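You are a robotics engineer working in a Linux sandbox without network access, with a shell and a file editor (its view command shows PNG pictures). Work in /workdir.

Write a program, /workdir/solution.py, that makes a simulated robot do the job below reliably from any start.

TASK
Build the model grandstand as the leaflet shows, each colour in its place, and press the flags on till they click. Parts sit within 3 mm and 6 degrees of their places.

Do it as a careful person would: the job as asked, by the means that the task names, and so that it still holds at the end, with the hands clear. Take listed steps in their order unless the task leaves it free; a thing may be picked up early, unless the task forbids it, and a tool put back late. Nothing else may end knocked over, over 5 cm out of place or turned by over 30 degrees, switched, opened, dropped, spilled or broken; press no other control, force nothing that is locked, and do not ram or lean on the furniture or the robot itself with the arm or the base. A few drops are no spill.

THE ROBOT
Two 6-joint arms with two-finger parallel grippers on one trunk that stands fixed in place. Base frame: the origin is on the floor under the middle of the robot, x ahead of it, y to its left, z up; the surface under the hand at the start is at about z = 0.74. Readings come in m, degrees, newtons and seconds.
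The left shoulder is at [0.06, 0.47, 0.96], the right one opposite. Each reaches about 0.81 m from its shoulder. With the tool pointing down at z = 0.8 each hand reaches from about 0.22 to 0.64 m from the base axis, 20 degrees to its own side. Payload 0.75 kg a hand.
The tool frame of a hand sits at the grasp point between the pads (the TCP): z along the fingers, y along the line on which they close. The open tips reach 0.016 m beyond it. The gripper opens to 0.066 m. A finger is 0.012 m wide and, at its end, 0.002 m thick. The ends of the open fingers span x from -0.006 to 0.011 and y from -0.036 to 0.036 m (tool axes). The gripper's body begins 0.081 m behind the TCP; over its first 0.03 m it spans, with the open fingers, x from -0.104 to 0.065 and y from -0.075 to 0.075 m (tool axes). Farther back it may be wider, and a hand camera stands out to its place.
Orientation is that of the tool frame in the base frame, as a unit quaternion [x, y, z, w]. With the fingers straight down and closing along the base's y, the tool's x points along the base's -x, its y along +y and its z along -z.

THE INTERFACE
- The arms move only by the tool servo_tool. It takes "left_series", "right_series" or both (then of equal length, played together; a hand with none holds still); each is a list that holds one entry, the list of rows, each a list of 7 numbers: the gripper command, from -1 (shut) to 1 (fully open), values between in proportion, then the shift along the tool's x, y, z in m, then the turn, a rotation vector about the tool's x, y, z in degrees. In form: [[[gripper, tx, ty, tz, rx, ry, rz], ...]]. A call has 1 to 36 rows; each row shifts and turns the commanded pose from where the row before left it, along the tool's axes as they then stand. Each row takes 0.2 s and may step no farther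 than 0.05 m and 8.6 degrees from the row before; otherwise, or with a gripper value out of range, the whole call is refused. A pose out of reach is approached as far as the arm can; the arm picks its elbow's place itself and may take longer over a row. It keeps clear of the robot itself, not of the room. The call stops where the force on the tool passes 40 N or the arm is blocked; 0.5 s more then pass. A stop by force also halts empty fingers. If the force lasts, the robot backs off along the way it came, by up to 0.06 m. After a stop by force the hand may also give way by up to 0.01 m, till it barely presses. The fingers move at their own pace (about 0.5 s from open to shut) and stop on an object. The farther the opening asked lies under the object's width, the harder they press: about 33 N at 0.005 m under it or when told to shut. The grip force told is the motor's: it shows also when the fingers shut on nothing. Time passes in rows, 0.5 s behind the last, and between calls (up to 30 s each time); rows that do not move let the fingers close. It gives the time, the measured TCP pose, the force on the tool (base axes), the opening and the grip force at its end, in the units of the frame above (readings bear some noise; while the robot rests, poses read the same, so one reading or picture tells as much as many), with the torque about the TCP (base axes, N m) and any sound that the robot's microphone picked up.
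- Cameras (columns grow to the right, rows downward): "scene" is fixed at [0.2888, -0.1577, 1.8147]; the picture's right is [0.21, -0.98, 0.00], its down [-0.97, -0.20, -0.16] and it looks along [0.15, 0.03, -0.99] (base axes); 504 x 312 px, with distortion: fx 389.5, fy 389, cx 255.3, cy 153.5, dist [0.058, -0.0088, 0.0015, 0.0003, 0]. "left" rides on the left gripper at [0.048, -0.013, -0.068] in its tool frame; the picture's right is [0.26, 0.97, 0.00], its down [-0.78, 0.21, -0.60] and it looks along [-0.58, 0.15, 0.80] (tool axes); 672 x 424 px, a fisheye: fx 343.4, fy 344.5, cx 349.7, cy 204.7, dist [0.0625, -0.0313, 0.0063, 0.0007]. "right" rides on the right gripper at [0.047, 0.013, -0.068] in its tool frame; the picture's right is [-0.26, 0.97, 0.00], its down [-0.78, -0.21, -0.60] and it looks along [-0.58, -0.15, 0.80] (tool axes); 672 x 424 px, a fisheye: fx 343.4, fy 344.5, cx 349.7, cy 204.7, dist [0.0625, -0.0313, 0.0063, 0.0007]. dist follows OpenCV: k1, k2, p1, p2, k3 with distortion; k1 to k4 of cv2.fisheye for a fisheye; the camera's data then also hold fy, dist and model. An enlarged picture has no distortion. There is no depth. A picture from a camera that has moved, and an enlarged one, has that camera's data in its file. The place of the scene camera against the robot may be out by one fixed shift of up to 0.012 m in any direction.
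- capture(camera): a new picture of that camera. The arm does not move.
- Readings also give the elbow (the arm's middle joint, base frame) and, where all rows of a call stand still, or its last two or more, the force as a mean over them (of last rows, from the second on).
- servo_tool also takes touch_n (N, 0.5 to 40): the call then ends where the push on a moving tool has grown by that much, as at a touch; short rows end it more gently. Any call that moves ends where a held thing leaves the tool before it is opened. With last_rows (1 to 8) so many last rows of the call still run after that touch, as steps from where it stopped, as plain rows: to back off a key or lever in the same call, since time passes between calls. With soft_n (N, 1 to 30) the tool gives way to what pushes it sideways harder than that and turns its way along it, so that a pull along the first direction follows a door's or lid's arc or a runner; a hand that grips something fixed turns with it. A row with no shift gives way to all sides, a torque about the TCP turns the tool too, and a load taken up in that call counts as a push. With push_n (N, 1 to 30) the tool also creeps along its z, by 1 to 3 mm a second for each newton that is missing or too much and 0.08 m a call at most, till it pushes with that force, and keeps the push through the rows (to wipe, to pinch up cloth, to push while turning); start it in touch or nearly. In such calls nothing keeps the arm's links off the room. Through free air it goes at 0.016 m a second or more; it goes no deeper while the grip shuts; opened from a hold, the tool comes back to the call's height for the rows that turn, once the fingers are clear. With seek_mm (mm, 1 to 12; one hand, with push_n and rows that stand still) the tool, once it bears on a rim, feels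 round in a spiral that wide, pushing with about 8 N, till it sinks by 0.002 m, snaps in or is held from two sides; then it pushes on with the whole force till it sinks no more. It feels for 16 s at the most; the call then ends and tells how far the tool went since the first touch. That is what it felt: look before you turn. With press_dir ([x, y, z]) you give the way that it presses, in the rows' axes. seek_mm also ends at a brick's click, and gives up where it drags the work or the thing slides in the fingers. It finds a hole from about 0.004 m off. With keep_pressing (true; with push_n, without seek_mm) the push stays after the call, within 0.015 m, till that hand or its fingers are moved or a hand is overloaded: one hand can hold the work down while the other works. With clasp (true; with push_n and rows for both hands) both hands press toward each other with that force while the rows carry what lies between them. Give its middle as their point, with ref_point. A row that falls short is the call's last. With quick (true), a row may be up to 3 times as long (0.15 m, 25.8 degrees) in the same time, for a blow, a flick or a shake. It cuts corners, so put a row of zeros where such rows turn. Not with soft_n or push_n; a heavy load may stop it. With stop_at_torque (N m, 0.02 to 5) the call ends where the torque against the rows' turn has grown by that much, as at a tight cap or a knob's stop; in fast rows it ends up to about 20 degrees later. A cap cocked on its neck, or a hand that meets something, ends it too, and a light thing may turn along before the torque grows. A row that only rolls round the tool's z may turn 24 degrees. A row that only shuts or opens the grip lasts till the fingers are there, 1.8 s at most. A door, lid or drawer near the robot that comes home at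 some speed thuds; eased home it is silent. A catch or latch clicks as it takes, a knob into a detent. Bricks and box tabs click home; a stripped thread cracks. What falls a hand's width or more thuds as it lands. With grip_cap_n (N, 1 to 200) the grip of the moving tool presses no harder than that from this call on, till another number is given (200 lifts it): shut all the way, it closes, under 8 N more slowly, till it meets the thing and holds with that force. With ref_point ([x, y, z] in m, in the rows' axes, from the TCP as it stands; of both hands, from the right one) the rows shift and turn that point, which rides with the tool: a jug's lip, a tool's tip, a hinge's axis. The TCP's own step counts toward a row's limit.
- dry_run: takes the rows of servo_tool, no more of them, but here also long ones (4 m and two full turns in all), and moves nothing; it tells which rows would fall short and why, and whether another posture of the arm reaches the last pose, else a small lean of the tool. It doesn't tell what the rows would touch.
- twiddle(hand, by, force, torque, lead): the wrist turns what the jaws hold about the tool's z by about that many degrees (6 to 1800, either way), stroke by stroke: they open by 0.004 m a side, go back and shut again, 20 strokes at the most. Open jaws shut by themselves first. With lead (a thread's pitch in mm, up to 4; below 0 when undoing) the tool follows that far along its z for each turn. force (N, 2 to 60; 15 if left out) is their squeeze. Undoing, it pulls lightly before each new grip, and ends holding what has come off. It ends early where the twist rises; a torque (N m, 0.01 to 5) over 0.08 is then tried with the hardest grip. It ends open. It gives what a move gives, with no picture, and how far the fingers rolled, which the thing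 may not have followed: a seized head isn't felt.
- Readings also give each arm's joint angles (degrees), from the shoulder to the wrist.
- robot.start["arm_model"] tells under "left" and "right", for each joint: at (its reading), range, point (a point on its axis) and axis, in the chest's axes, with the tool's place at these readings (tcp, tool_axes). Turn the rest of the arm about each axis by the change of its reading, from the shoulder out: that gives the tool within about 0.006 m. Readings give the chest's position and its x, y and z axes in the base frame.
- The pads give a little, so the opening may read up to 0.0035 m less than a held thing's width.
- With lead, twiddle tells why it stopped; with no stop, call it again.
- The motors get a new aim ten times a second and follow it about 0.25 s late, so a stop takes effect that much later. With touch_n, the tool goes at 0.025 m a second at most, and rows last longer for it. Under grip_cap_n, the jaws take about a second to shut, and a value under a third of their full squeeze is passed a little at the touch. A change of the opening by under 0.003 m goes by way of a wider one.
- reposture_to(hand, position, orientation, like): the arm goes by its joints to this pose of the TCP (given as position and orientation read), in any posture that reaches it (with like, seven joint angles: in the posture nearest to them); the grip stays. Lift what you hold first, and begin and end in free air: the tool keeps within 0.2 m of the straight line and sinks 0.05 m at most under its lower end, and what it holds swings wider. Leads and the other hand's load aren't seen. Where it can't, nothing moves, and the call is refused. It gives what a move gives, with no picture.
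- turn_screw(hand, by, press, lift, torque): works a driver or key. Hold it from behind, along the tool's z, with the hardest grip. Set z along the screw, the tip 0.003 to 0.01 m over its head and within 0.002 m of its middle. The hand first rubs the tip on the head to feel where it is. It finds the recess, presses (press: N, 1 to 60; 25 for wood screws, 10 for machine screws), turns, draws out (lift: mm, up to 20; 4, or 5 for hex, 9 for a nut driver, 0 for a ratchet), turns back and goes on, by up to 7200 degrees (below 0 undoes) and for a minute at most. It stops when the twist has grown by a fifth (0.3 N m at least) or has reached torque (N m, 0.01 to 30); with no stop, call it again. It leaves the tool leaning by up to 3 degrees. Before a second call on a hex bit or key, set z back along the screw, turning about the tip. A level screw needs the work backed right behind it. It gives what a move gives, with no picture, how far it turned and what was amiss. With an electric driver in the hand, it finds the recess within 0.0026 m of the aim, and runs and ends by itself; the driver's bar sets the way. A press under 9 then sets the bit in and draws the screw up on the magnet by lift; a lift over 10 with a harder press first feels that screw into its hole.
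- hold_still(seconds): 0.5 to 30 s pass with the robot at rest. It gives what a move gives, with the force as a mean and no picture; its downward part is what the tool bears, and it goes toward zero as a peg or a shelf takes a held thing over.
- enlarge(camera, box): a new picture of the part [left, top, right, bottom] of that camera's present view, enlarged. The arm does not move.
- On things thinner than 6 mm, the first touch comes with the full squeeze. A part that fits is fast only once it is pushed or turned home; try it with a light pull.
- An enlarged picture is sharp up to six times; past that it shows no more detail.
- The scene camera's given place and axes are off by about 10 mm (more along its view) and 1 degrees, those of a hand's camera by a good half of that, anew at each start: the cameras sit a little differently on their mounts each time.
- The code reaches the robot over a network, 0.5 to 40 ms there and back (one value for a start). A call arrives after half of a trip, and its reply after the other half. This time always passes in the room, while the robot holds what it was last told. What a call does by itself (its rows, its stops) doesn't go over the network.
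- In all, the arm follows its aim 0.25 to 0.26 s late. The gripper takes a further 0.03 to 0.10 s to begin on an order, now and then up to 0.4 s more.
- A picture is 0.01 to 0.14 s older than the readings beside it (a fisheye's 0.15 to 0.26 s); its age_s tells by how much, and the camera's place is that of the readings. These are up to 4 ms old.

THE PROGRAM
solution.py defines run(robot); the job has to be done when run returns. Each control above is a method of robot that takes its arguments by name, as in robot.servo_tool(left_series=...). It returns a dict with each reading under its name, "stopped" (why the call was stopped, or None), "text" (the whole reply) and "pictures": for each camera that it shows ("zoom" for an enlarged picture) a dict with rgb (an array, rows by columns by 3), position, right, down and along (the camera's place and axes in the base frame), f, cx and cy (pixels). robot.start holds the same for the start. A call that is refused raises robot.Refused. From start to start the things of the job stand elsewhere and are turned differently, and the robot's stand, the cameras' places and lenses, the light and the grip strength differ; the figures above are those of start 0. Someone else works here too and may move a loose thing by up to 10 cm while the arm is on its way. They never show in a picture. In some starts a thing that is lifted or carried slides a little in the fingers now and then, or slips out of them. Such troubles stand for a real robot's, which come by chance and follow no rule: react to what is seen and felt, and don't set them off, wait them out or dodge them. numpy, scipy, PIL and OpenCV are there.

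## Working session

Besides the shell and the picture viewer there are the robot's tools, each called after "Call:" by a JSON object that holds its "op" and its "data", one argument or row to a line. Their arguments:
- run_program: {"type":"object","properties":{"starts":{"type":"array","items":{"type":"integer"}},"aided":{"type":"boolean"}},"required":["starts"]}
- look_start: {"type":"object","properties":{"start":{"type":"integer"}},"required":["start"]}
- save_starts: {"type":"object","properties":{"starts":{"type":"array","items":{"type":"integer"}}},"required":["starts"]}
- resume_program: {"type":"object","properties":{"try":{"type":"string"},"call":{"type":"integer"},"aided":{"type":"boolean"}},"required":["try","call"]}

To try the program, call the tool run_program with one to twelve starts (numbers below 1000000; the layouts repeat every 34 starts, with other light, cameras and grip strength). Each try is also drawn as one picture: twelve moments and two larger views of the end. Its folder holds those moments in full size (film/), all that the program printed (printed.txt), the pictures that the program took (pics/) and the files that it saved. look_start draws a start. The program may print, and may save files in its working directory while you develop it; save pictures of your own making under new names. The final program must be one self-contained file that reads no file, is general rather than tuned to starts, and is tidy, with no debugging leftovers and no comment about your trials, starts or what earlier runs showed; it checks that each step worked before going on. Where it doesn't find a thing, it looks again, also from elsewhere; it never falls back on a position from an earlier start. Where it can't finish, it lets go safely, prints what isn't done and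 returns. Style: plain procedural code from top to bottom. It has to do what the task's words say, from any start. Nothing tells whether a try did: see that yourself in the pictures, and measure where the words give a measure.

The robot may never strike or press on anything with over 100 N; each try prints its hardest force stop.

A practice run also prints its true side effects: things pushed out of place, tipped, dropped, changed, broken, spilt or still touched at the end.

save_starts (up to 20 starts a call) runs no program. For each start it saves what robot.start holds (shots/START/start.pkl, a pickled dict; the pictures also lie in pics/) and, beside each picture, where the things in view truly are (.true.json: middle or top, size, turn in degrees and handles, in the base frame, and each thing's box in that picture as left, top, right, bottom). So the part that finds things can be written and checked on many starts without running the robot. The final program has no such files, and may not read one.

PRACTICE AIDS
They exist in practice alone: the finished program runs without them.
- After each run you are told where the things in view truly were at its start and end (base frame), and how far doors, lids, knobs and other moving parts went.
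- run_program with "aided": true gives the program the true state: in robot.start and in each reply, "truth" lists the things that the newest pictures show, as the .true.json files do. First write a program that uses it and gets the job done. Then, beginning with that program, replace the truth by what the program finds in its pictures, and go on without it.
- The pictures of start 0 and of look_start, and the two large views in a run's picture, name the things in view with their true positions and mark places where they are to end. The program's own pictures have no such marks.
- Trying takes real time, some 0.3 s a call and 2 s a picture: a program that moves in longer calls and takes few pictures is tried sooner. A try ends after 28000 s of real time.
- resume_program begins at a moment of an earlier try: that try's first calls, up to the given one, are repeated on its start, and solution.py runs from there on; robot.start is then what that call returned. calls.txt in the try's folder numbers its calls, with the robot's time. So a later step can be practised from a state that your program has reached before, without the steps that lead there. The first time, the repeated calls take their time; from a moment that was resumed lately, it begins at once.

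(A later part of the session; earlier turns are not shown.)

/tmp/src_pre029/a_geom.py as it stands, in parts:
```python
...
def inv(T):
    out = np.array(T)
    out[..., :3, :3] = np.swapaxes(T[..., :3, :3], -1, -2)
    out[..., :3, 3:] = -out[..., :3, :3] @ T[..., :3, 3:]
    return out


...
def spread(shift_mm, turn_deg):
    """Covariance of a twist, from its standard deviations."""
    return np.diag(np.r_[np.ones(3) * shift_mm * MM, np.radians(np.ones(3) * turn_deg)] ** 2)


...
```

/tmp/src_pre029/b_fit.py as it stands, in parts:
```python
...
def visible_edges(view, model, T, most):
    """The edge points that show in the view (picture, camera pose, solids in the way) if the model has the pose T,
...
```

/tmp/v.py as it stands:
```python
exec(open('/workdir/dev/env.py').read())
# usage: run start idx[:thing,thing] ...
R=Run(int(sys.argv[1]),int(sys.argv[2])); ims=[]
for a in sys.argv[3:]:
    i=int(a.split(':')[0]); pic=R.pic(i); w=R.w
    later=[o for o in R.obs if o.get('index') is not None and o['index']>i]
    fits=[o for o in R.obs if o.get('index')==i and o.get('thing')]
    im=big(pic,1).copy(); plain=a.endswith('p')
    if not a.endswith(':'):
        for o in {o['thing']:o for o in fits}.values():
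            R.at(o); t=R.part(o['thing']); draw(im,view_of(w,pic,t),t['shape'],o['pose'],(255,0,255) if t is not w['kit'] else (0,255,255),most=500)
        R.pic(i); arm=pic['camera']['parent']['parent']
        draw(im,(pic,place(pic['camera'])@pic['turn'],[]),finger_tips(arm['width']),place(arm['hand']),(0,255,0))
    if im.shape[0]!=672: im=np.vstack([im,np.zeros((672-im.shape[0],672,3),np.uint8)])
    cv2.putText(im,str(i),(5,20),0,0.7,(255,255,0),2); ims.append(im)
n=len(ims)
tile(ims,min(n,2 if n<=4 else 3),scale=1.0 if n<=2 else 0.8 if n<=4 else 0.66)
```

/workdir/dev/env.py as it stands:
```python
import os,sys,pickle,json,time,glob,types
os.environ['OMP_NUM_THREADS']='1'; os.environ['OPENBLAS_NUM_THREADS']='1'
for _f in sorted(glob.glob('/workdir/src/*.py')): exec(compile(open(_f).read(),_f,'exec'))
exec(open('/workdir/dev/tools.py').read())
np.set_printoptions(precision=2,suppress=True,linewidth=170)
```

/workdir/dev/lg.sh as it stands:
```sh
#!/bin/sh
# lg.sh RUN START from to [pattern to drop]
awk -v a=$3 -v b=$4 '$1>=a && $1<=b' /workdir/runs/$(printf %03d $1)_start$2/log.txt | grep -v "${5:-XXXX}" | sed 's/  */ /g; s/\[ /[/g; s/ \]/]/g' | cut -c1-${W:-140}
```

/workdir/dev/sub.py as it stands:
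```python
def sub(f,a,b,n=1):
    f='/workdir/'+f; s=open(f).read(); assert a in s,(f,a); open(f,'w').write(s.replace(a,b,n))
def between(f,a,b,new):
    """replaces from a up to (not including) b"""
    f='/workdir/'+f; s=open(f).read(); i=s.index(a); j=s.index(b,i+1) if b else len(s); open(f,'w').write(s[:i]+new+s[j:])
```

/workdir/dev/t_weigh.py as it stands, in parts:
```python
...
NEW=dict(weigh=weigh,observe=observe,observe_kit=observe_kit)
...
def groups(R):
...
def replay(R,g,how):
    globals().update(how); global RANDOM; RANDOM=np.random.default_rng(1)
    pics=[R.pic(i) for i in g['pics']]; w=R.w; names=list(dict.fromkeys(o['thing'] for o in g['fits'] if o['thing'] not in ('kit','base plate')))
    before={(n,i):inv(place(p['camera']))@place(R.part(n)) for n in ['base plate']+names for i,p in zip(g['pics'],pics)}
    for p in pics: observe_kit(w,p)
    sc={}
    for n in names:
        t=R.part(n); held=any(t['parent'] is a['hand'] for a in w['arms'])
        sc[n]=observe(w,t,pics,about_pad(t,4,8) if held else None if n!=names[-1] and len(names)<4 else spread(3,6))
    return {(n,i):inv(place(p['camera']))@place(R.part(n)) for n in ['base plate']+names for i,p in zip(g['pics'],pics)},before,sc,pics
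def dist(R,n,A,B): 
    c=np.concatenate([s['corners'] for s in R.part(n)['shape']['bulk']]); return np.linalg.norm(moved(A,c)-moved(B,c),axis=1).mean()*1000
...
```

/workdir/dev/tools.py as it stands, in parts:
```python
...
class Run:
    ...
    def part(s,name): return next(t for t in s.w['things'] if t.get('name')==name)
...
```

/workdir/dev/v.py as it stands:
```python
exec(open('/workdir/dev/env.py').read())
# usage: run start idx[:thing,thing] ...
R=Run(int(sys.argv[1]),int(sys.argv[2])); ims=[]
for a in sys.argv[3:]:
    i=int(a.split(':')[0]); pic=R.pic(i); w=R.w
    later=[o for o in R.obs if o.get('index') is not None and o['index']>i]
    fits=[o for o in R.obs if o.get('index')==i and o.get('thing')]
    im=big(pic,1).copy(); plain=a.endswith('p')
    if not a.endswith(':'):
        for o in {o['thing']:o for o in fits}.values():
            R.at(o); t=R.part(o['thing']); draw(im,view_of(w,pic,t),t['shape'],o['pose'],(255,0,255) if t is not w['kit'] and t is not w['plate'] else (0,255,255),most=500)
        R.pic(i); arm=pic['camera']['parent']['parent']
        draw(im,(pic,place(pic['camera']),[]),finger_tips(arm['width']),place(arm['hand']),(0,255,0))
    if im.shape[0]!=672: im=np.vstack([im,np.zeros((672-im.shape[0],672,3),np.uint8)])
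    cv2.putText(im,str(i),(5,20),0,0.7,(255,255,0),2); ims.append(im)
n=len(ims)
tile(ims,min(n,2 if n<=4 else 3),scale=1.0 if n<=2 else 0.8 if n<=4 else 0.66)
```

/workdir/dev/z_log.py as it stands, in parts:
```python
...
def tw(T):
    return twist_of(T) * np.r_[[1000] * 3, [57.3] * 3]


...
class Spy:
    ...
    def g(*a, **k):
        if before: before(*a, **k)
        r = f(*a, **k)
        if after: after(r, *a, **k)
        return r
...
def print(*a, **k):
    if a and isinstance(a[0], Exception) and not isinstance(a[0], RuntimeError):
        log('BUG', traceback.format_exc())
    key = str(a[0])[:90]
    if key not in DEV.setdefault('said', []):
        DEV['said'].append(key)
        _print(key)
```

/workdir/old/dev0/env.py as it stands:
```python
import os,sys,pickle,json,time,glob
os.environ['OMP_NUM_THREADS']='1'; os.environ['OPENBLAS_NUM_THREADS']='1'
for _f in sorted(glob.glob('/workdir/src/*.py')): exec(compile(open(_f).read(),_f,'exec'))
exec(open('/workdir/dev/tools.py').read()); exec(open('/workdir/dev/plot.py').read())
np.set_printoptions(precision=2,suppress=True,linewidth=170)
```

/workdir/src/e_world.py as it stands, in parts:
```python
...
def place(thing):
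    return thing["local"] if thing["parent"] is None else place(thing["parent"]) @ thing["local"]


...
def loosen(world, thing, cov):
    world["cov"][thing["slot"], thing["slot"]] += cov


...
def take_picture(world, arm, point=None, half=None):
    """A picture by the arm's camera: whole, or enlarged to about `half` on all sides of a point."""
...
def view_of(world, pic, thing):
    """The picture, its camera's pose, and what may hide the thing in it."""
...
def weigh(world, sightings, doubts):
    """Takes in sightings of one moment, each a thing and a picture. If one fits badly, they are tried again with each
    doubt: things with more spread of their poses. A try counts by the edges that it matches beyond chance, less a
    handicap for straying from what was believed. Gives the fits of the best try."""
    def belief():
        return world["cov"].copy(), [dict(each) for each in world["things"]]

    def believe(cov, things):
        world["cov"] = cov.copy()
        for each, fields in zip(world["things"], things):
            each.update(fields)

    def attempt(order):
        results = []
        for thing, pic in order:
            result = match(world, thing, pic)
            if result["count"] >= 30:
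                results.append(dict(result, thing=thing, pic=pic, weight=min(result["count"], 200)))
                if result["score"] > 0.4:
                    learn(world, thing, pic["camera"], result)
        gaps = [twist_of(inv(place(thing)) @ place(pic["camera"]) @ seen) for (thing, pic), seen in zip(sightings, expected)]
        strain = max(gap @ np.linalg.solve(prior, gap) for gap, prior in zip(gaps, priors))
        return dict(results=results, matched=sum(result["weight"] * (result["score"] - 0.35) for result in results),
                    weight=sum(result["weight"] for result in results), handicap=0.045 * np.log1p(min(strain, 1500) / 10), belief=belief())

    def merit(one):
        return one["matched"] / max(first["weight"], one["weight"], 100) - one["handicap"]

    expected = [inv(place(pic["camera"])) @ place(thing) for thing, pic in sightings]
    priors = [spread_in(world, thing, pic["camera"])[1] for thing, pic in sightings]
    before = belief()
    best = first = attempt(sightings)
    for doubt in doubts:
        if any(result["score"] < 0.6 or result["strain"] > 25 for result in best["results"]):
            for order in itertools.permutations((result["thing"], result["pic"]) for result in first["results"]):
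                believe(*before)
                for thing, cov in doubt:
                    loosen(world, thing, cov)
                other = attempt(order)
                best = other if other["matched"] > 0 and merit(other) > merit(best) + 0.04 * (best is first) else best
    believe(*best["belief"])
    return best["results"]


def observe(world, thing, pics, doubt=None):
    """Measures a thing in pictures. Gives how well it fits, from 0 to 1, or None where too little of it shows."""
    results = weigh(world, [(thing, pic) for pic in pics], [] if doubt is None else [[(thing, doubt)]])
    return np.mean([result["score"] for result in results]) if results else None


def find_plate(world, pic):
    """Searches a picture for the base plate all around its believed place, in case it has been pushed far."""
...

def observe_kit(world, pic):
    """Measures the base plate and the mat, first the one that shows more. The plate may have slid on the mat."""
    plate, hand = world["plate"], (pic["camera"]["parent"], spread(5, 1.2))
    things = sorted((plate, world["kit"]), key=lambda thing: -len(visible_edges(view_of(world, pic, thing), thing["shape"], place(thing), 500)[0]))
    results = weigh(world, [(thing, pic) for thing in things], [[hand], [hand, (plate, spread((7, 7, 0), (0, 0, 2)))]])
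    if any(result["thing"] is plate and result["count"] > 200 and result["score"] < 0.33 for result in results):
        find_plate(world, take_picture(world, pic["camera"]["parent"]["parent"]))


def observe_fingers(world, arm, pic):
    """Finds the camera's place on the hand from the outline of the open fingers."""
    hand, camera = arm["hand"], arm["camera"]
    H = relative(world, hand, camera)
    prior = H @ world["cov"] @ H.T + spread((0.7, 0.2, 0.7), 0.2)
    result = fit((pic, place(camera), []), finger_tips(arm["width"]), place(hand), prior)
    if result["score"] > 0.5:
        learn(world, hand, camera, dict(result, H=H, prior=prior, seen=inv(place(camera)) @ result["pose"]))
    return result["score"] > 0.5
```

View /tmp/m.png

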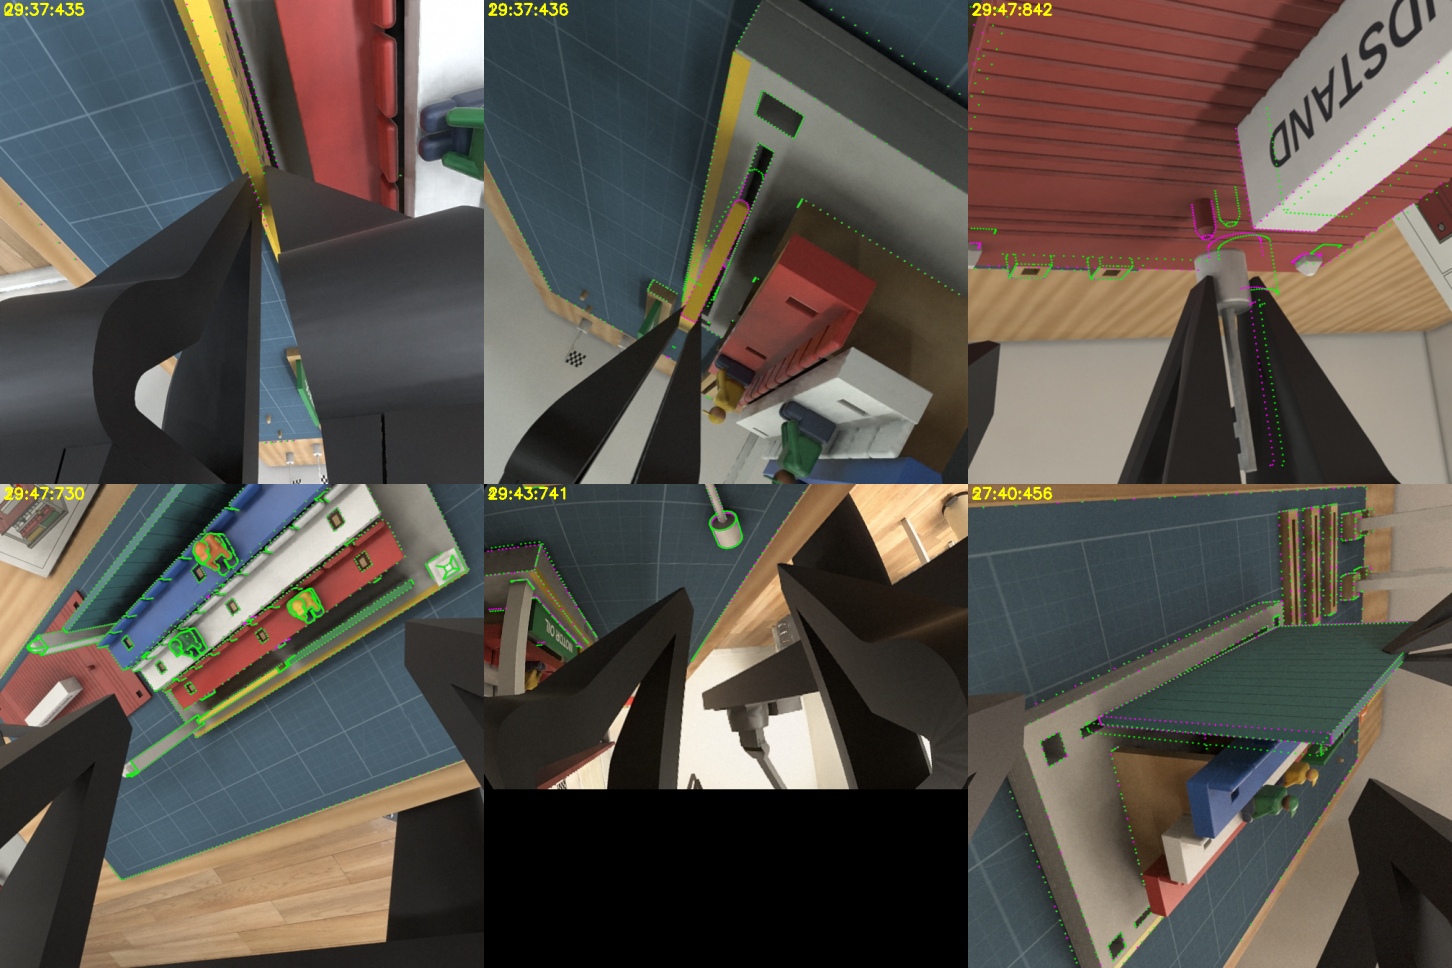

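```bash
cd /workdir && W=150 dev/lg.sh 29 47 834 877 'ZZZ' | grep -v "n 0 strain" | head -150
```

```text
 834 1446.0 fit 834 R kit score 0.86 n 194 strain 0.5 d [0.62 0.25 0.44 0.04 -0. -0.1] sd [0.33 0.29 0.61 0.09 0.1 0.06]
 834 1446.0 fit 834 R right flag score 0.78 n 181 strain 2.1 d [-0.01 0.03 -0.27 -0.08 0.03 -1.43] sd [0.07 0.1 0.19 0.28 0.13 0.19]
 834 1446.0 PLAN right flag right 0.9 pad [0. 0.26 10.58] w 13.0 tilt 0 az -18 build 
 835 1450.9 drive r 18 free miss [-0.79 1.62 1.6] 0.16 F [-16. -10.9 -3.3] w 11.6
 836 1456.9 drive l 24 free miss [-1.22 0.11 -0.97] 0.36 F [-7.6 10.9 1.] w 65.9
 836 1456.9 fingers l 66.0 -> 65.9
 838 1456.9 fit 837 R kit score 0.63 n 177 strain 1.0 d [-0.59 -0.31 0.3 0.04 -0.21 -0.15] sd [0.6 1.08 0.49 0.13 0.18 0.09]
 838 1456.9 fit 838 L kit score 0.51 n 96 strain 0.1 d [-0.01 0.09 -0.37 0.07 -0.03 -0.02] sd [1.36 1.16 1.52 0.21 0.14 0.19]
 838 1456.9 fit 838 L kit score 0.51 n 98 strain 0.1 d [-0.76 -0.33 -1.19 -0.02 -0.09 0.1] sd [2.95 2.15 3.77 0.54 0.22 0.46]
 838 1456.9 fit 838 L kit score 0.51 n 98 strain 0.1 d [-0.76 -0.33 -1.19 -0.02 -0.09 0.1] sd [2.95 2.15 3.77 0.54 0.22 0.46]
 838 1456.9 fit 837 R roof score 0.91 n 63 strain 3.5 d [0.42 -0.54 -0.56 0.15 0.07 -0.03] sd [0.09 0.05 0.13 0.08 0.06 0.08]
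 838 1456.9 fit 838 L roof score 0.72 n 152 strain 1.4 d [-0.33 -0.93 0.31 0.1 -0.17 0.03] sd [0.41 0.57 0.27 0.04 0.07 0.08]
 838 1456.9 fit 837 R right flag score 0.84 n 181 strain 0.0 d [-0.03 -0.05 -0. -0.03 0.02 -0.04] sd [0.07 0.09 0.16 0.22 0.12 0.17]
 838 1456.9 fit 838 L right flag score 0.81 n 87 strain 1.4 d [-0.28 0.52 0.33 -0.13 0.1 -0.] sd [0.18 0.29 0.09 0.16 0.1 0.18]
 839 1459.2 drive r 3 free miss [-0.79 1.02 -0.96] 0.32 F [18.9 12.1 1.] w 11.6
 840 1461.3 drive r 6 free miss [2. 0.5 2.11] 0.95 F [0.2 0.3 1.9] w 11.6
 842 1461.3 fit 841 R kit score 0.56 n 160 strain 0.1 d [0.17 0.12 0.22 0.03 -0.02 -0.03] sd [0.39 0.59 0.31 0.07 0.11 0.07]
 842 1461.3 fit 841 R kit score 0.65 n 162 strain 3.7 d [-2.84 -5.4 2.7 0.64 -0.91 0.4] sd [0.59 1.71 0.48 0.18 0.17 0.11]
 842 1461.3 fit 842 L kit score 0.59 n 137 strain 0.4 d [0.14 -0.04 0.07 -0.02 -0.02 0.03] sd [0.41 0.41 0.31 0.04 0.08 0.05]
 842 1461.3 fit 842 L kit score 0.60 n 136 strain 0.1 d [-0.52 -0.66 0.77 0.11 -0.07 0.14] sd [2.34 1.82 1.84 0.25 0.18 0.36]
 842 1461.3 fit 842 L kit score 0.59 n 137 strain 0.1 d [-0.45 -0.65 0.89 0.13 -0.07 0.13] sd [2.33 1.82 1.84 0.25 0.18 0.36]
 842 1461.3 fit 841 R roof score 0.67 n 58 strain 37.5 d [4.63 -1.28 -1.94 -0.04 0.86 -0.5] sd [0.09 0.05 0.12 0.06 0.06 0.07]
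 842 1461.3 fit 842 L roof score 0.67 n 196 strain 0.6 d [0.07 -0.07 -0.13 -0.03 -0.02 -0.] sd [0.17 0.24 0.12 0.04 0.05 0.06]
 842 1461.3 fit 841 R right flag score 0.86 n 181 strain 0.4 d [0.02 -0. -0.01 0.01 -0. 0.08] sd [0.05 0.06 0.1 0.13 0.07 0.12]
 842 1461.3 fit 842 L right flag score 0.13 n 85 strain 0.8 d [-0.04 0.01 -0.11 0.02 -0. 0.] sd [0.16 0.25 0.13 0.13 0.1 0.13]
 842 1461.3 fit 841 R right flag score 0.87 n 181 strain 0.0 d [0.01 -0.05 -0.15 0.15 -0.02 0.22] sd [0.07 0.09 0.18 0.24 0.12 0.18]
 842 1461.3 fit 842 L right flag score 0.17 n 85 strain 1.5 d [-0.02 -0.02 -0.25 0.12 -0.03 0.02] sd [0.17 0.26 0.13 0.22 0.14 0.18]
 842 1461.3 fit 842 L right flag score 0.77 n 64 strain 2.7 d [-1.01 -6.15 0.87 0.61 -0.23 -2.62] sd [0.51 0.76 0.31 0.77 0.81 2.53]
 842 1461.3 fit 841 R right flag score 0.29 n 192 strain 2.7 d [-0.71 1.04 0.39 0.6 0.77 0.18] sd [0.12 0.17 0.15 0.49 0.21 0.35]
 842 1461.3 off right flag [2.12 8.71 14.64 0.06 -0.66 0.16]
 843 1464.7 drive r 7 free miss [-0.72 -0.38 -0.72] 0.25 F [5.4 3.9 -2.7] w 11.6
 844 1466.9 drive r 6 CONTACT miss [0.35 -0.55 1.07] 0.37 F [3.1 2. 3.8] w 11.6
 846 1466.9 fit 845 R kit score 0.66 n 164 strain 4.3 d [-1.78 -0.8 -1.29 -0.06 0.07 0.23] sd [0.56 0.75 0.75 0.11 0.14 0.09]
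 846 1466.9 fit 846 L kit score 0.63 n 140 strain 0.2 d [0.05 0.04 0.02 -0. -0. 0.02] sd [0.35 0.36 0.26 0.04 0.07 0.05]
 846 1466.9 fit 845 R roof score 0.65 n 49 strain 7.7 d [1.46 -1.12 1.25 0.2 0.04 -0.17] sd [0.15 0.04 0.12 0.05 0.1 0.09]
 846 1466.9 fit 846 L roof score 0.67 n 161 strain 1.4 d [-0.05 0.28 -0.12 -0.02 -0.02 -0.01] sd [0.15 0.23 0.11 0.04 0.05 0.06]
 846 1466.9 fit 845 R right flag score 0.81 n 181 strain 0.1 d [0.01 -0.04 -0.11 0.08 -0.03 0.22] sd [0.08 0.1 0.17 0.23 0.13 0.19]
 846 1466.9 fit 846 L right flag score 0.08 n 87 strain 0.2 d [-0.06 -0.03 -0.04 0.03 -0.02 0.01] sd [0.17 0.25 0.17 0.22 0.15 0.2]
 846 1466.9 fit 845 R right flag score 0.81 n 181 strain 0.0 d [0.01 -0.06 -0.13 0.09 -0.04 0.24] sd [0.08 0.1 0.18 0.24 0.13 0.19]
 846 1466.9 fit 846 L right flag score 0.08 n 87 strain 0.1 d [-0.05 -0.03 -0.04 0.03 -0.02 0.01] sd [0.17 0.25 0.18 0.23 0.16 0.2]
 846 1466.9 fit 846 L right flag score 0.75 n 60 strain 4.2 d [-1.06 -7.63 0.84 0.63 -0.15 -5.31] sd [0.52 0.75 0.34 0.88 0.82 2.61]
 846 1466.9 fit 845 R right flag score 0.28 n 187 strain 2.6 d [-0.59 0.73 0.34 0.17 0.22 4.03] sd [0.13 0.24 0.15 0.44 0.22 0.33]
 846 1466.9 off right flag [0.44 1.2 5.7 -0.13 -0.18 -0.18]
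 846 1466.9 off right flag [0.44 1.2 5.7 -0.13 -0.18 -0.18]
 847 1469.5 drive r 4 CONTACT miss [0.55 0.23 1.98] 0.37 F [-3.3 -2. 5.8] w 11.6
 849 1469.5 fit 848 R kit score 0.66 n 161 strain 3.0 d [-1.07 -0.76 -1.03 -0.1 0.01 0.12] sd [0.53 0.67 0.69 0.1 0.13 0.09]
 849 1469.5 fit 849 L kit score 0.62 n 140 strain 3.6 d [-0.19 0.22 -0.17 0.07 0.06 -0.02] sd [0.32 0.32 0.23 0.03 0.06 0.04]
 849 1469.5 fit 848 R roof score 0.65 n 42 strain 8.4 d [1.61 -0.08 1.05 0.12 0.04 -0.16] sd [0.17 0.04 0.12 0.05 0.1 0.1]
 849 1469.5 fit 849 L roof score 0.71 n 151 strain 0.4 d [0.15 0.04 0.05 0.01 -0. -0.02] sd [0.12 0.2 0.09 0.03 0.04 0.07]
 849 1469.5 fit 848 R right flag score 0.76 n 182 strain 0.3 d [0. -0.02 0.03 -0.05 -0.02 0.53] sd [0.08 0.1 0.19 0.25 0.12 0.24]
 849 1469.5 fit 849 L right flag score 0.15 n 87 strain 2.0 d [-0.02 -0.01 -0.3 0.16 -0.03 0.01] sd [0.15 0.22 0.15 0.22 0.15 0.25]
 849 1469.5 fit 848 R right flag score 0.76 n 182 strain 0.0 d [0.01 -0.01 0.08 -0.08 -0.02 0.92] sd [0.08 0.12 0.27 0.31 0.13 0.22]
 849 1469.5 fit 849 L right flag score 0.15 n 87 strain 2.0 d [-0.01 -0.05 -0.4 0.27 -0.05 0.03] sd [0.15 0.23 0.15 0.24 0.15 0.22]
 849 1469.5 fit 849 L right flag score 0.39 n 51 strain 1.9 d [-3.58 -2.62 3.77 -1.22 1.44 -0.41] sd [1.04 1.94 1.09 2.07 1.89 5.36]
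 849 1469.5 fit 848 R right flag score 0.76 n 182 strain 0.0 d [0.01 -0.01 0.08 -0.08 -0.02 0.92] sd [0.08 0.12 0.27 0.31 0.13 0.22]
 849 1469.5 off right flag [0.04 0.98 0.09 0.19 -0.15 0.76]
 850 1471.9 drive r 3 CONTACT miss [1.73 0.9 4.03] 0.60 F [5.2 3.5 8.5] w 11.6
 852 1471.9 fit 851 R kit score 0.64 n 164 strain 2.5 d [-0.83 -0.56 -0.9 -0.03 0.03 0.17] sd [0.56 0.65 0.67 0.09 0.13 0.09]
 852 1471.9 fit 852 L kit score 0.63 n 147 strain 0.3 d [-0.04 0.06 -0.04 0.01 0.03 0.] sd [0.3 0.28 0.19 0.03 0.06 0.04]
 852 1471.9 fit 851 R roof score 0.53 n 44 strain 5.0 d [0.97 0.24 -0.91 -0.1 0.2 -0.05] sd [0.26 0.05 0.27 0.06 0.1 0.1]
 852 1471.9 fit 852 L roof score 0.58 n 160 strain 12.0 d [0.67 0.41 0.19 0.02 -0.01 -0.03] sd [0.17 0.23 0.11 0.03 0.04 0.07]
 852 1471.9 fit 851 R right flag score 0.75 n 183 strain 0.0 d [0. 0. 0.02 -0.02 -0.01 0.18] sd [0.08 0.12 0.27 0.31 0.13 0.21]
 852 1471.9 fit 852 L right flag score 0.09 n 86 strain 0.8 d [0.09 0.03 0.3 -0.13 0.02 -0.03] sd [0.21 0.26 0.18 0.29 0.16 0.21]
 852 1471.9 fit 851 R right flag score 0.76 n 181 strain 0.0 d [-0.01 -0.02 -0.05 0.02 0. -0.35] sd [0.08 0.11 0.2 0.26 0.13 0.26]
 852 1471.9 fit 852 L right flag score 0.08 n 87 strain 0.9 d [0.12 0.02 0.29 -0.08 0.01 -0.02] sd [0.2 0.26 0.17 0.26 0.16 0.27]
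 852 1471.9 fit 852 L right flag score 0.52 n 50 strain 3.4 d [-2.73 -6.38 1.03 -3.24 -2.8 -5.27] sd [1.38 2.1 1.43 3.01 2.25 4.46]
 852 1471.9 fit 851 R right flag score 0.30 n 193 strain 7.2 d [3.9 -4.78 -3.41 1.04 1.14 5.59] sd [0.17 0.29 0.31 0.49 0.23 0.3]
 852 1471.9 off right flag [1.45 1.27 1.64 0.54 -0.54 0.11]
 853 1474.8 drive r 5 CONTACT miss [2.73 1.47 8.5] 1.31 F [1. 0.6 11.3] w 11.6
 855 1474.8 fit 854 R kit score 0.67 n 161 strain 2.2 d [-0.56 -0.68 -0.85 -0.08 -0.11 0.05] sd [0.51 0.65 0.65 0.09 0.13 0.08]
 855 1474.8 fit 855 L kit score 0.62 n 150 strain 3.2 d [0.13 -0.18 0.12 -0.07 -0.01 0.04] sd [0.32 0.3 0.22 0.03 0.06 0.04]
 855 1474.8 fit 854 R roof score 0.52 n 46 strain 6.8 d [1.02 0.68 -0.91 -0.12 0.2 -0.03] sd [0.27 0.05 0.3 0.06 0.1 0.1]
 855 1474.8 fit 855 L roof score 0.50 n 162 strain 15.4 d [0.74 0.66 0.08 0.01 -0.02 0.01] sd [0.2 0.27 0.14 0.03 0.05 0.07]
 855 1474.8 fit 854 R right flag score 0.80 n 180 strain 0.8 d [-0.04 -0.05 -0.12 0.02 0.05 -0.9] sd [0.08 0.1 0.17 0.23 0.13 0.18]
 855 1474.8 fit 855 L right flag score 0.06 n 89 strain 1.4 d [-0.21 -0.04 -0.35 0.02 0. 0.05] sd [0.25 0.3 0.2 0.24 0.16 0.19]
 855 1474.8 fit 854 R right flag score 0.80 n 180 strain 0.0 d [-0.04 -0.06 -0.14 0.03 0.07 -0.95] sd [0.08 0.11 0.18 0.24 0.13 0.19]
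 855 1474.8 fit 855 L right flag score 0.06 n 87 strain 1.4 d [-0.18 -0.03 -0.36 0.03 0. 0.05] sd [0.25 0.3 0.19 0.24 0.16 0.2]
 855 1474.8 fit 855 L right flag score 0.56 n 38 strain 2.9 d [-4.08 -4.98 0.21 -0.29 -1.68 3.34] sd [1.2 2.71 1.4 3.13 2.59 5.35]
 855 1474.8 fit 854 R right flag score 0.32 n 205 strain 2.9 d [1.18 -2.51 -1.64 -0.12 3.34 4.02] sd [0.14 0.35 0.34 0.6 0.26 0.33]
 855 1474.8 off right flag [2.73 1.41 2.76 0.75 -1.14 -1.05]
 856 1477.9 drive r 7 CONTACT miss [2.52 1.34 12.57] 1.49 F [-7.9 -4.8 11.7] w 11.6
 858 1477.9 fit 857 R kit score 0.73 n 139 strain 0.5 d [-0.58 -0.14 0.2 0.04 0.07 0.1] sd [0.47 0.65 0.65 0.09 0.13 0.08]
 858 1477.9 fit 858 L kit score 0.63 n 146 strain 0.4 d [-0.04 0.03 -0.06 0.01 0.03 -0.01] sd [0.32 0.28 0.21 0.03 0.06 0.04]
 858 1477.9 fit 857 R roof score 0.49 n 47 strain 0.8 d [0.36 0.31 0.03 -0.01 0.02 -0.] sd [0.19 0.05 0.16 0.05 0.09 0.1]
 858 1477.9 fit 858 L roof score 0.57 n 156 strain 4.1 d [0.25 0.4 -0.05 -0.01 0.01 0.02] sd [0.14 0.2 0.11 0.03 0.04 0.07]
 858 1477.9 fit 857 R right flag score 0.81 n 180 strain 0.0 d [-0.01 -0.01 -0.02 0.05 0.03 -0.12] sd [0.08 0.1 0.17 0.23 0.12 0.18]
 858 1477.9 fit 858 L right flag score 0.07 n 85 strain 0.3 d [-0.02 -0.01 -0.12 0.04 -0. 0.01] sd [0.18 0.24 0.16 0.23 0.15 0.19]
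 858 1477.9 fit 857 R right flag score 0.81 n 180 strain 0.0 d [-0.01 -0.01 -0.02 0.06 0.04 -0.13] sd [0.08 0.1 0.18 0.25 0.13 0.18]
 858 1477.9 fit 858 L right flag score 0.06 n 85 strain 0.3 d [-0.01 -0.01 -0.12 0.04 -0. 0.01] sd [0.18 0.24 0.17 0.24 0.16 0.19]
 858 1477.9 fit 858 L right flag score 0.64 n 30 strain 3.2 d [-4.08 -5.15 0.81 -1.73 -3.01 3.8] sd [1.17 2.74 1.5 3.13 2.93 5.08]
 858 1477.9 fit 857 R right flag score 0.35 n 209 strain 4.8 d [1.56 -4.01 -2.27 -2.25 4.25 2.61] sd [0.12 0.28 0.23 0.5 0.22 0.36]
 858 1477.9 off right flag [2.93 1.51 2.4 0.84 -1.26 -0.35]
 859 1481.4 drive r 8 CONTACT miss [3.54 1.66 15.35] 1.74 F [-4.2 -3.2 15.] w 11.6
 861 1481.4 fit 860 R kit score 0.47 n 142 strain 0.7 d [0.05 0.51 0.51 0.03 0.01 0.05] sd [0.67 0.66 0.69 0.09 0.13 0.1]
 861 1481.4 fit 860 R kit score 0.65 n 141 strain 4.8 d [3.92 9.22 3.01 -0.28 -0.04 -0.31] sd [0.81 1.12 1.28 0.19 0.22 0.12]
 861 1481.4 fit 861 L kit score 0.69 n 187 strain 0.1 d [-0.03 -0.05 -0.01 -0.01 0.01 -0.01] sd [0.31 0.26 0.21 0.03 0.06 0.04]
 861 1481.4 fit 860 R roof score 0.58 n 67 strain 1.8 d [-0.98 0.78 -0.82 -0.13 -0.09 0.15] sd [0.17 0.09 0.15 0.05 0.07 0.11]
 861 1481.4 fit 861 L roof score 0.54 n 199 strain 9.5 d [0.49 0.45 0.04 -0.01 0.02 0.07] sd [0.16 0.21 0.12 0.03 0.04 0.08]
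 861 1481.4 fit 860 R right flag score 0.82 n 170 strain 0.4 d [-0.05 -0.04 0.11 -0.08 0.52 0.28] sd [0.08 0.1 0.17 0.23 0.12 0.18]
 861 1481.4 fit 861 L right flag score 0.74 n 72 strain 7.7 d [0.25 0.22 0.36 -0.32 0.12 -0.08] sd [0.14 0.22 0.1 0.17 0.11 0.18]
 861 1481.4 off right flag [1.61 -8.29 0.05 1. -0.61 0.14]
 861 1481.4 off right flag [1.61 -8.29 0.05 1. -0.61 0.14]
 862 1483.2 drive r 1 CONTACT miss [-0.8 -0.41 0.78] 0.37 F [-10.8 -6.1 -2.3] w 11.6
 863 1485.0 fingers r 33.0 -> 33.4
 864 1488.2 drive r 11 free miss [-0.31 -0.23 -2.01] 0.15 F [0.8 0.2 -5.9] w 33.4
 866 1488.2 fit 865 R kit score 0.80 n 500 strain 0.4 d [-0.12 0.03 0.7 0.04 0.01 0.08] sd [0.27 0.22 0.54 0.08 0.11 0.05]
 866 1488.2 fit 866 L kit score 0.43 n 186 strain 1.0 d [-0.02 -0.22 0.09 -0.05 -0.01 -0.02] sd [0.35 0.31 0.25 0.04 0.07 0.05]
 866 1488.2 fit 866 L kit score 0.43 n 186 strain 0.1 d [-0.33 -0.5 0.94 0.08 -0.01 0.03] sd [2.6 2.11 2.21 0.33 0.2 0.4]
 866 1488.2 fit 866 L kit score 0.43 n 186 strain 0.1 d [-0.33 -0.5 0.94 0.08 -0.01 0.03] sd [2.6 2.11 2.21 0.33 0.2 0.4]
 866 1488.2 fit 865 R roof score 0.43 n 87 strain 27.2 d [1.42 -0.73 1.73 0.24 0.21 -0.09] sd [0.17 0.12 0.31 0.06 0.08 0.07]
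 866 1488.2 fit 866 L roof score 0.24 n 182 strain 9.5 d [0.07 -0.16 0.59 0.04 -0.01 -0.02] sd [0.22 0.26 0.15 0.04 0.06 0.07]
 866 1488.2 fit 865 R right flag score 0.86 n 194 strain 5.7 d [-2.04 -0.47 -1.12 -1.19 0.08 0.07] sd [0.06 0.14 0.58 0.23 0.1 0.19]
 866 1488.2 fit 866 L right flag score 0.56 n 235 strain 13.7 d [0.61 0.46 1.45 -0.23 0.1 -0.05] sd [0.15 0.26 0.11 0.18 0.12 0.17]
 866 1488.2 fit 865 R right flag score 0.86 n 195 strain 0.8 d [-2.06 -0.62 -1.74 -1.09 0.07 0.08] sd [0.06 0.13 0.53 0.24 0.1 0.2]
 866 1488.2 fit 866 L right flag score 0.53 n 235 strain 17.2 d [0.63 0.54 1.57 -0.37 0.15 -0.07] sd [0.15 0.26 0.09 0.17 0.12 0.17]
 866 1488.2 fit 866 L right flag score 0.72 n 233 strain 0.5 d [-0.07 -2.12 -0.52 -1.01 0.09 -0.14] sd [0.23 0.44 0.15 0.35 0.24 0.34]
 866 1488.2 fit 865 R right flag score 0.22 n 211 strain 2.8 d [-0.5 0.58 0.28 0.02 -0.15 0.13] sd [0.12 0.18 0.29 0.24 0.18 0.28]
 866 1488.2 off right flag [-1.31 -8.87 0.82 -0.7 -0.24 0.21]
 868 1498.6 drive l 38 free miss [-1.7 -1.19 0.48] 0.67 F [-0.2 -1. 3.9] w 65.9
 868 1498.6 fingers l 66.0 -> 65.9
 869 1504.8 drive r 24 free miss [1.68 -1.71 1.93] 0.60 F [11.2 1.5 -3.9] w 33.4
 870 1505.7 fingers r 66.0 -> 65.9
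 872 1505.7 fit 871 L kit score 0.84 n 52 strain 0.1 d [-0.49 -0.02 -0.29 -0.05 0.15 -0.04] sd [1.51 0.94 1.42 0.24 0.23 0.23]
 872 1505.7 fit 871 L base plate score 0.00 n 8 strain 0.0 d [0. 0. 0. 0. 0. 0.] sd [1.53 0.96 1.42 0.24 0.23 0.25]
 872 1505.7 fit 872 R base plate score 0.38 n 62 strain 2.4 d [-3.33 -1.54 -0.25 -0.08 0.39 0.05] sd [0.32 0.27 1. 0.31 0.33 0.2]
 872 1505.7 fit 872 R kit score 0.00 n 2 strain 0.0 d [0. 0. 0. 0. 0. 0.] sd [2.75 2.36 2.32 0.46 0.46 0.46]
 872 1505.7 fit 872 R base plate score 0.34 n 69 strain 0.5 d [-3.66 -1.8 0.82 0.09 0.43 -0.01] sd [0.9 0.59 1.5 0.76 0.86 0.54]
 872 1505.7 fit 872 R base plate score 0.34 n 69 strain 0.2 d [-3.36 -1.64 0.49 0.02 0.18 -0.19] sd [0.51 0.44 1.39 0.8 0.96 0.45]
 872 1505.7 fit 871 L roof score 0.58 n 157 strain 15.4 d [-4.17 -1.15 -0.24 0.19 -0.71 0.48] sd [0.27 0.06 0.2 0.06 0.07 0.08]
 872 1505.7 fit 872 R roof score 0.80 n 306 strain 4.1 d [-2.39 -0.22 -0.52 0.12 -0.21 -0.21] sd [0.12 0.15 0.15 0.05 0.08 0.06]
 872 1505.7 fit 871 L right flag score 0.36 n 267 strain 14.4 d [0.17 -3.21 1.29 1.37 0.68 2.27] sd [0.45 0.27 0.39 0.28 0.6 0.56]
 872 1505.7 fit 872 R right flag score 0.43 n 286 strain 15.3 d [3.01 -2.37 -0.7 0.66 1.08 0.73] sd [0.26 0.46 0.45 0.3 0.26 0.34]
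 872 1505.7 fit 871 L right flag score 0.87 n 251 strain 7.9 d [2.36 -8.58 0.41 -0.25 -0.09 -0.47] sd [0.34 0.13 0.29 0.16 0.33 0.45]
 872 1505.7 fit 872 R right flag score 0.84 n 284 strain 5.2 d [0.43 -0.14 -0.05 0.09 0.24 0.41] sd [0.1 0.15 0.13 0.1 0.11 0.21]
 872 1505.7 fit 872 R right flag score 0.86 n 284 strain 8.6 d [2.69 -8.9 0.66 0.06 -0.03 0.01] sd [0.19 0.33 0.32 0.18 0.15 0.24]
 872 1505.7 fit 871 L right flag score 0.85 n 251 strain 4.2 d [0.03 0.22 -0.49 -0.12 0.03 -0.07] sd [0.18 0.08 0.12 0.1 0.13 0.21]
 872 1505.7 off right flag [2.76 -8.63 0.25 -0.08 0.05 -0.]
 873 1508.7 drive l 4 free miss [-1.08 -0.09 -1.87] 0.29 F [-4.9 16.4 0.5] w 65.9
 873 1508.7 fingers l 66.0 -> 65.9
 874 1513.1 drive r 16 free miss [-0.45 0.25 3.73] 0.62 F [-16.5 -0.3 1.7] w 65.9
 874 1513.1 fingers r 66.0 -> 65.9
 876 1513.1 fit 875 L kit score 0.86 n 54 strain 0.2 d [0.11 0.16 0.25 -0.02 0.04 -0.05] sd [1.14 0.48 1.08 0.23 0.2 0.2]
 876 1513.1 fit 875 L base plate score 0.00 n 1 strain 0.0 d [0. -0. 0. 0. 0. 0.] sd [1.15 0.51 1.08 0.24 0.2 0.22]
 876 1513.1 fit 876 R kit score 0.88 n 67 strain 0.2 d [0.44 0.67 0.73 0.14 0.04 -0.16] sd [1.03 1.64 1.32 0.11 0.28 0.11]
 876 1513.1 fit 876 R base plate score 0.17 n 26 strain 2.4 d [-0.04 -2.3 -0.25 0.09 0.06 -0.1] sd [0.68 0.54 1.29 0.08 0.23 0.11]
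 876 1513.1 fit 875 L roof score 0.58 n 192 strain 3.5 d [-1.34 -0.43 -0.49 -0.04 -0.21 0.23] sd [0.26 0.05 0.18 0.06 0.06 0.08]
 876 1513.1 fit 876 R roof score 0.67 n 299 strain 8.6 d [-3.18 -0.85 -0.97 0.23 -0.36 -0.2] sd [0.1 0.14 0.14 0.05 0.05 0.06]
 876 1513.1 fit 875 L right flag score 0.30 n 269 strain 3.0 d [0.55 0.37 1.42 1.02 0.26 0.76] sd [0.53 0.18 0.38 0.27 0.6 0.83]
 876 1513.1 fit 876 R right flag score 0.59 n 256 strain 12.9 d [-0.47 -2.36 -2. 2.1 1.34 -1.61] sd [0.3 0.46 0.4 0.23 0.22 0.3]
 876 1513.1 fit 875 L right flag score 0.84 n 258 strain 7.9 d [1.91 -8.65 0.71 -0.09 -0.14 -0.47] sd [0.39 0.06 0.32 0.12 0.36 0.6]
```

```bash
cd /workdir && python dev/v.py 29 47 841 846 857 858 861 866
```

```text
(no output)
```

View /tmp/m.png

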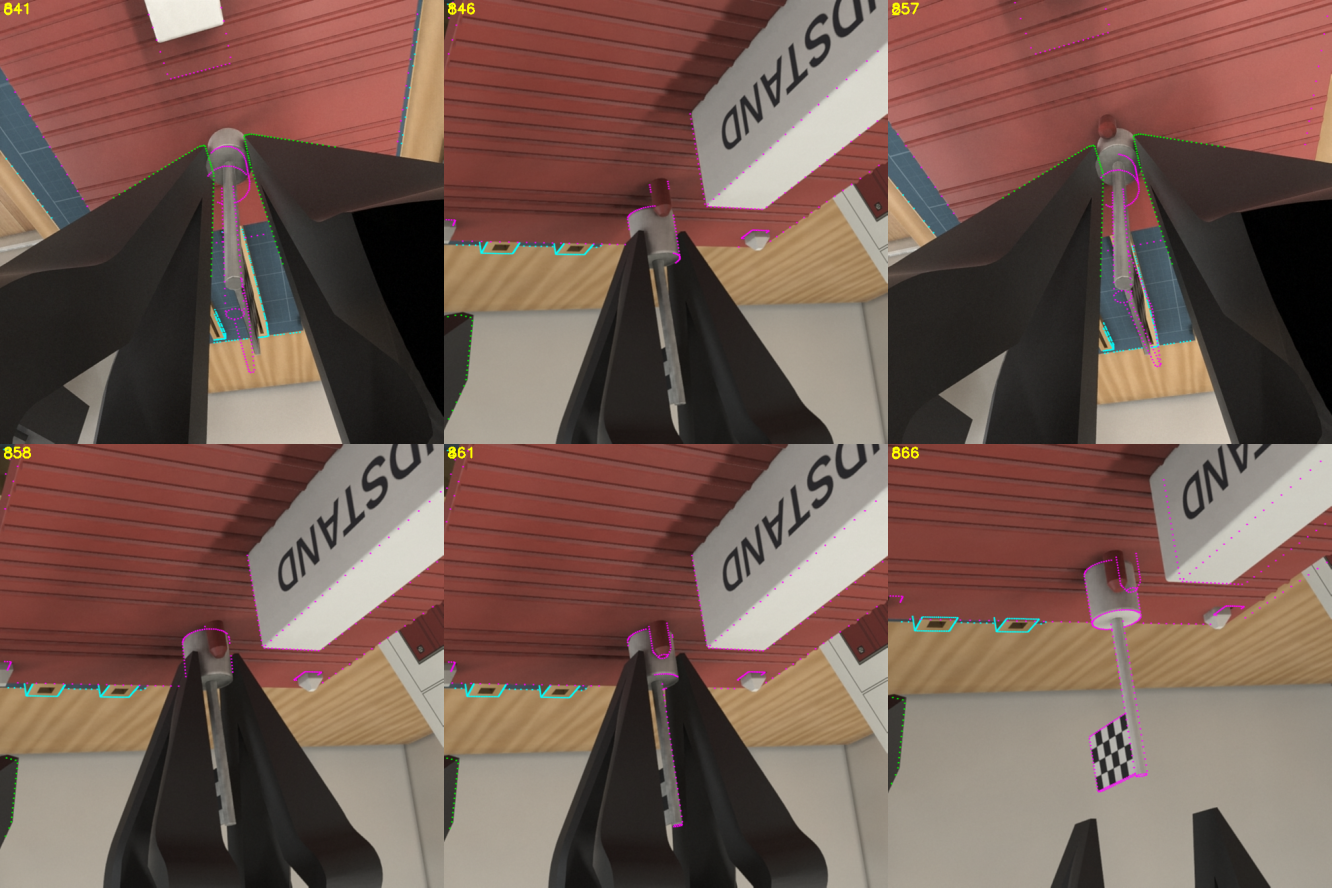

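```bash
cd /workdir && python - <<'EOF'
exec(open('/workdir/dev/sub.py').read())
sub('src/e_world.py','''handicap=0.045 * np.log1p(min(strain, 1500) / 10), belief''','''handicap=firmness * np.log1p(min(strain, 1500) / 10), belief''')
sub('src/e_world.py','''    expected = [inv(place(pic["camera"]))''','''    firmness = 0.05 if sightings[0][0].get("built", True) else 0.003
    expected = [inv(place(pic["camera"]))''')
sub('src/e_world.py','''    handicap for straying from what was believed. Gives''','''    handicap for straying from what was believed, which is small for a loose part. Gives''')
sub('src/e_world.py','''            for order in itertools.permutations((result["thing"], result["pic"]) for result in first["results"]):
                believe(*before)
                for thing, cov in doubt:
                    loosen(world, thing, cov)
                other = attempt(order)
''','''            shown = [(result["thing"], result["pic"]) for result in first["results"]]
            for k in range(len(shown)):
                believe(*before)
                for thing, cov in doubt:
                    loosen(world, thing, cov)
                other = attempt(shown[k:] + shown[:k])
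''')
between('src/e_world.py','def observe_kit(world, pic):','def observe_fingers','''def observe_kit(world, pic, *built):
    """Measures the base plate, the mat and some built parts, first the one that shows most. The plate may have slid."""
    plate, hand = world["plate"], (pic["camera"]["parent"], spread(5, 1.2))
    things = sorted((plate, world["kit"], *built),
                    key=lambda thing: -len(visible_edges(view_of(world, pic, thing), thing["shape"], place(thing), 500)[0]))
    results = weigh(world, [(thing, pic) for thing in things], [[hand], [hand, (plate, spread((7, 7, 0), (0, 0, 2)))]])
    if any(result["thing"] is plate and result["count"] > 200 and result["score"] < 0.33 for result in results):
        find_plate(world, take_picture(world, pic["camera"]["parent"]["parent"]))


''')
sub('src/j_job.py','''        observe_kit(world, pic)
    if part["support"] is not world["plate"] and part["support"]["built"]:
        observe(world, part["support"], pics)
    score''','''        observe_kit(world, pic, *[part["support"]] * part["support"].get("built", False))
    score''')
sub('dev/t_weigh.py','''    for p in pics: observe_kit(w,p)
    sc={}
    for n in names:
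''','''    sup=[R.part(names[0])] if len(names)==2 and how is NEW else []
    for p in pics: observe_kit(w,p,*sup)
    sc={n:0 for n in names}
    for n in names[len(sup):]:
''')
EOF
cat > /tmp/dbg.py <<'EOF'
import sys; sys.argv=sys.argv[:1]
exec(open('/workdir/dev/t_weigh.py').read())
_m=match
def match(world,thing,pic,around=None):
    r=_m(world,thing,pic,around); print('  ',pic['index'],thing['name'],'%.2f n %d st %.1f'%(r['score'],r['count'],r['strain']),tw(inv(place(thing))@r['pose'])); return r
R=Run(29,47); g=[g for g in groups(R) if 842 in g['pics']][0]
B,P,sb,_=replay(R,g,NEW)
for k in B: print(k,dist(R,k[0],B[k],P[k]))
EOF
python /tmp/dbg.py
```

```text
   841 kit 0.56 n 160 st 0.1 [ 0.17  0.12  0.23  0.03 -0.02 -0.03]
   841 roof 0.94 n 51 st 1.3 [ 0.07 -0.15 -0.27  0.    0.02  0.01]
   841 base plate 0.00 n 0 st 0.0 [0. 0. 0. 0. 0. 0.]
   841 kit 0.72 n 163 st 1.9 [-2.72 -5.4  -1.29  0.27 -0.04  0.4 ]
   841 roof 0.47 n 62 st 14.8 [ 2.55 -6.65  1.16  0.59  0.46 -0.39]
   841 roof 0.96 n 51 st 0.0 [ 0.03 -0.09 -0.13  0.01  0.09  0.15]
   841 kit 0.55 n 164 st 1.0 [ 0.28  0.01  0.09 -0.   -0.06 -0.14]
   841 kit 0.72 n 164 st 2.1 [-2.62 -5.73 -1.22  0.3  -0.02  0.38]
   841 roof 0.80 n 51 st 16.6 [ 2.96  6.41  1.7   0.25 -0.07 -0.52]
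   841 roof 0.96 n 51 st 0.0 [ 0.02 -0.09 -0.14  0.    0.09  0.16]
   841 kit 0.56 n 160 st 0.2 [ 0.89  0.26  0.   -0.02  0.04 -0.12]
   842 roof 0.68 n 198 st 1.0 [ 0.19 -0.09 -0.09 -0.05 -0.04  0.02]
   842 kit 0.60 n 137 st 0.1 [-0.01  0.02  0.    0.01 -0.    0.01]
   842 base plate 0.00 n 0 st 0.0 [0. 0. 0. 0. 0. 0.]
   842 roof 0.69 n 198 st 0.0 [ 0.32 -0.22 -0.2  -0.08 -0.08 -0.  ]
   842 kit 0.60 n 137 st 0.7 [-0.06  0.13  0.04  0.05  0.01  0.01]
   842 kit 0.60 n 136 st 0.1 [-0.44 -0.69  0.78  0.12 -0.08  0.14]
   842 roof 0.67 n 203 st 0.7 [ 0.81  0.73 -0.9  -0.16  0.02 -0.11]
   842 roof 0.70 n 197 st 0.0 [ 0.36 -0.25 -0.21 -0.09 -0.08 -0.02]
   842 kit 0.60 n 137 st 0.2 [ 0.13  0.83 -0.    0.01  0.02 -0.03]
   842 kit 0.60 n 136 st 0.1 [-0.44 -0.69  0.78  0.12 -0.08  0.14]
   842 roof 0.67 n 207 st 0.6 [ 1.05  0.34 -1.08 -0.18  0.   -0.11]
   841 right flag 0.87 n 181 st 0.1 [ 0.01 -0.01 -0.05  0.05 -0.    0.17]
   842 right flag 0.78 n 85 st 0.2 [-0.03  0.06  0.09 -0.07  0.05 -0.01]
('base plate', 841) 0.2186399168922394
('base plate', 842) 0.23048179918922
('roof', 841) 0.22544157840385678
('roof', 842) 0.15708367667986717
('right flag', 841) 0.04094619951995634
('right flag', 842) 0.14031172003061493
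```

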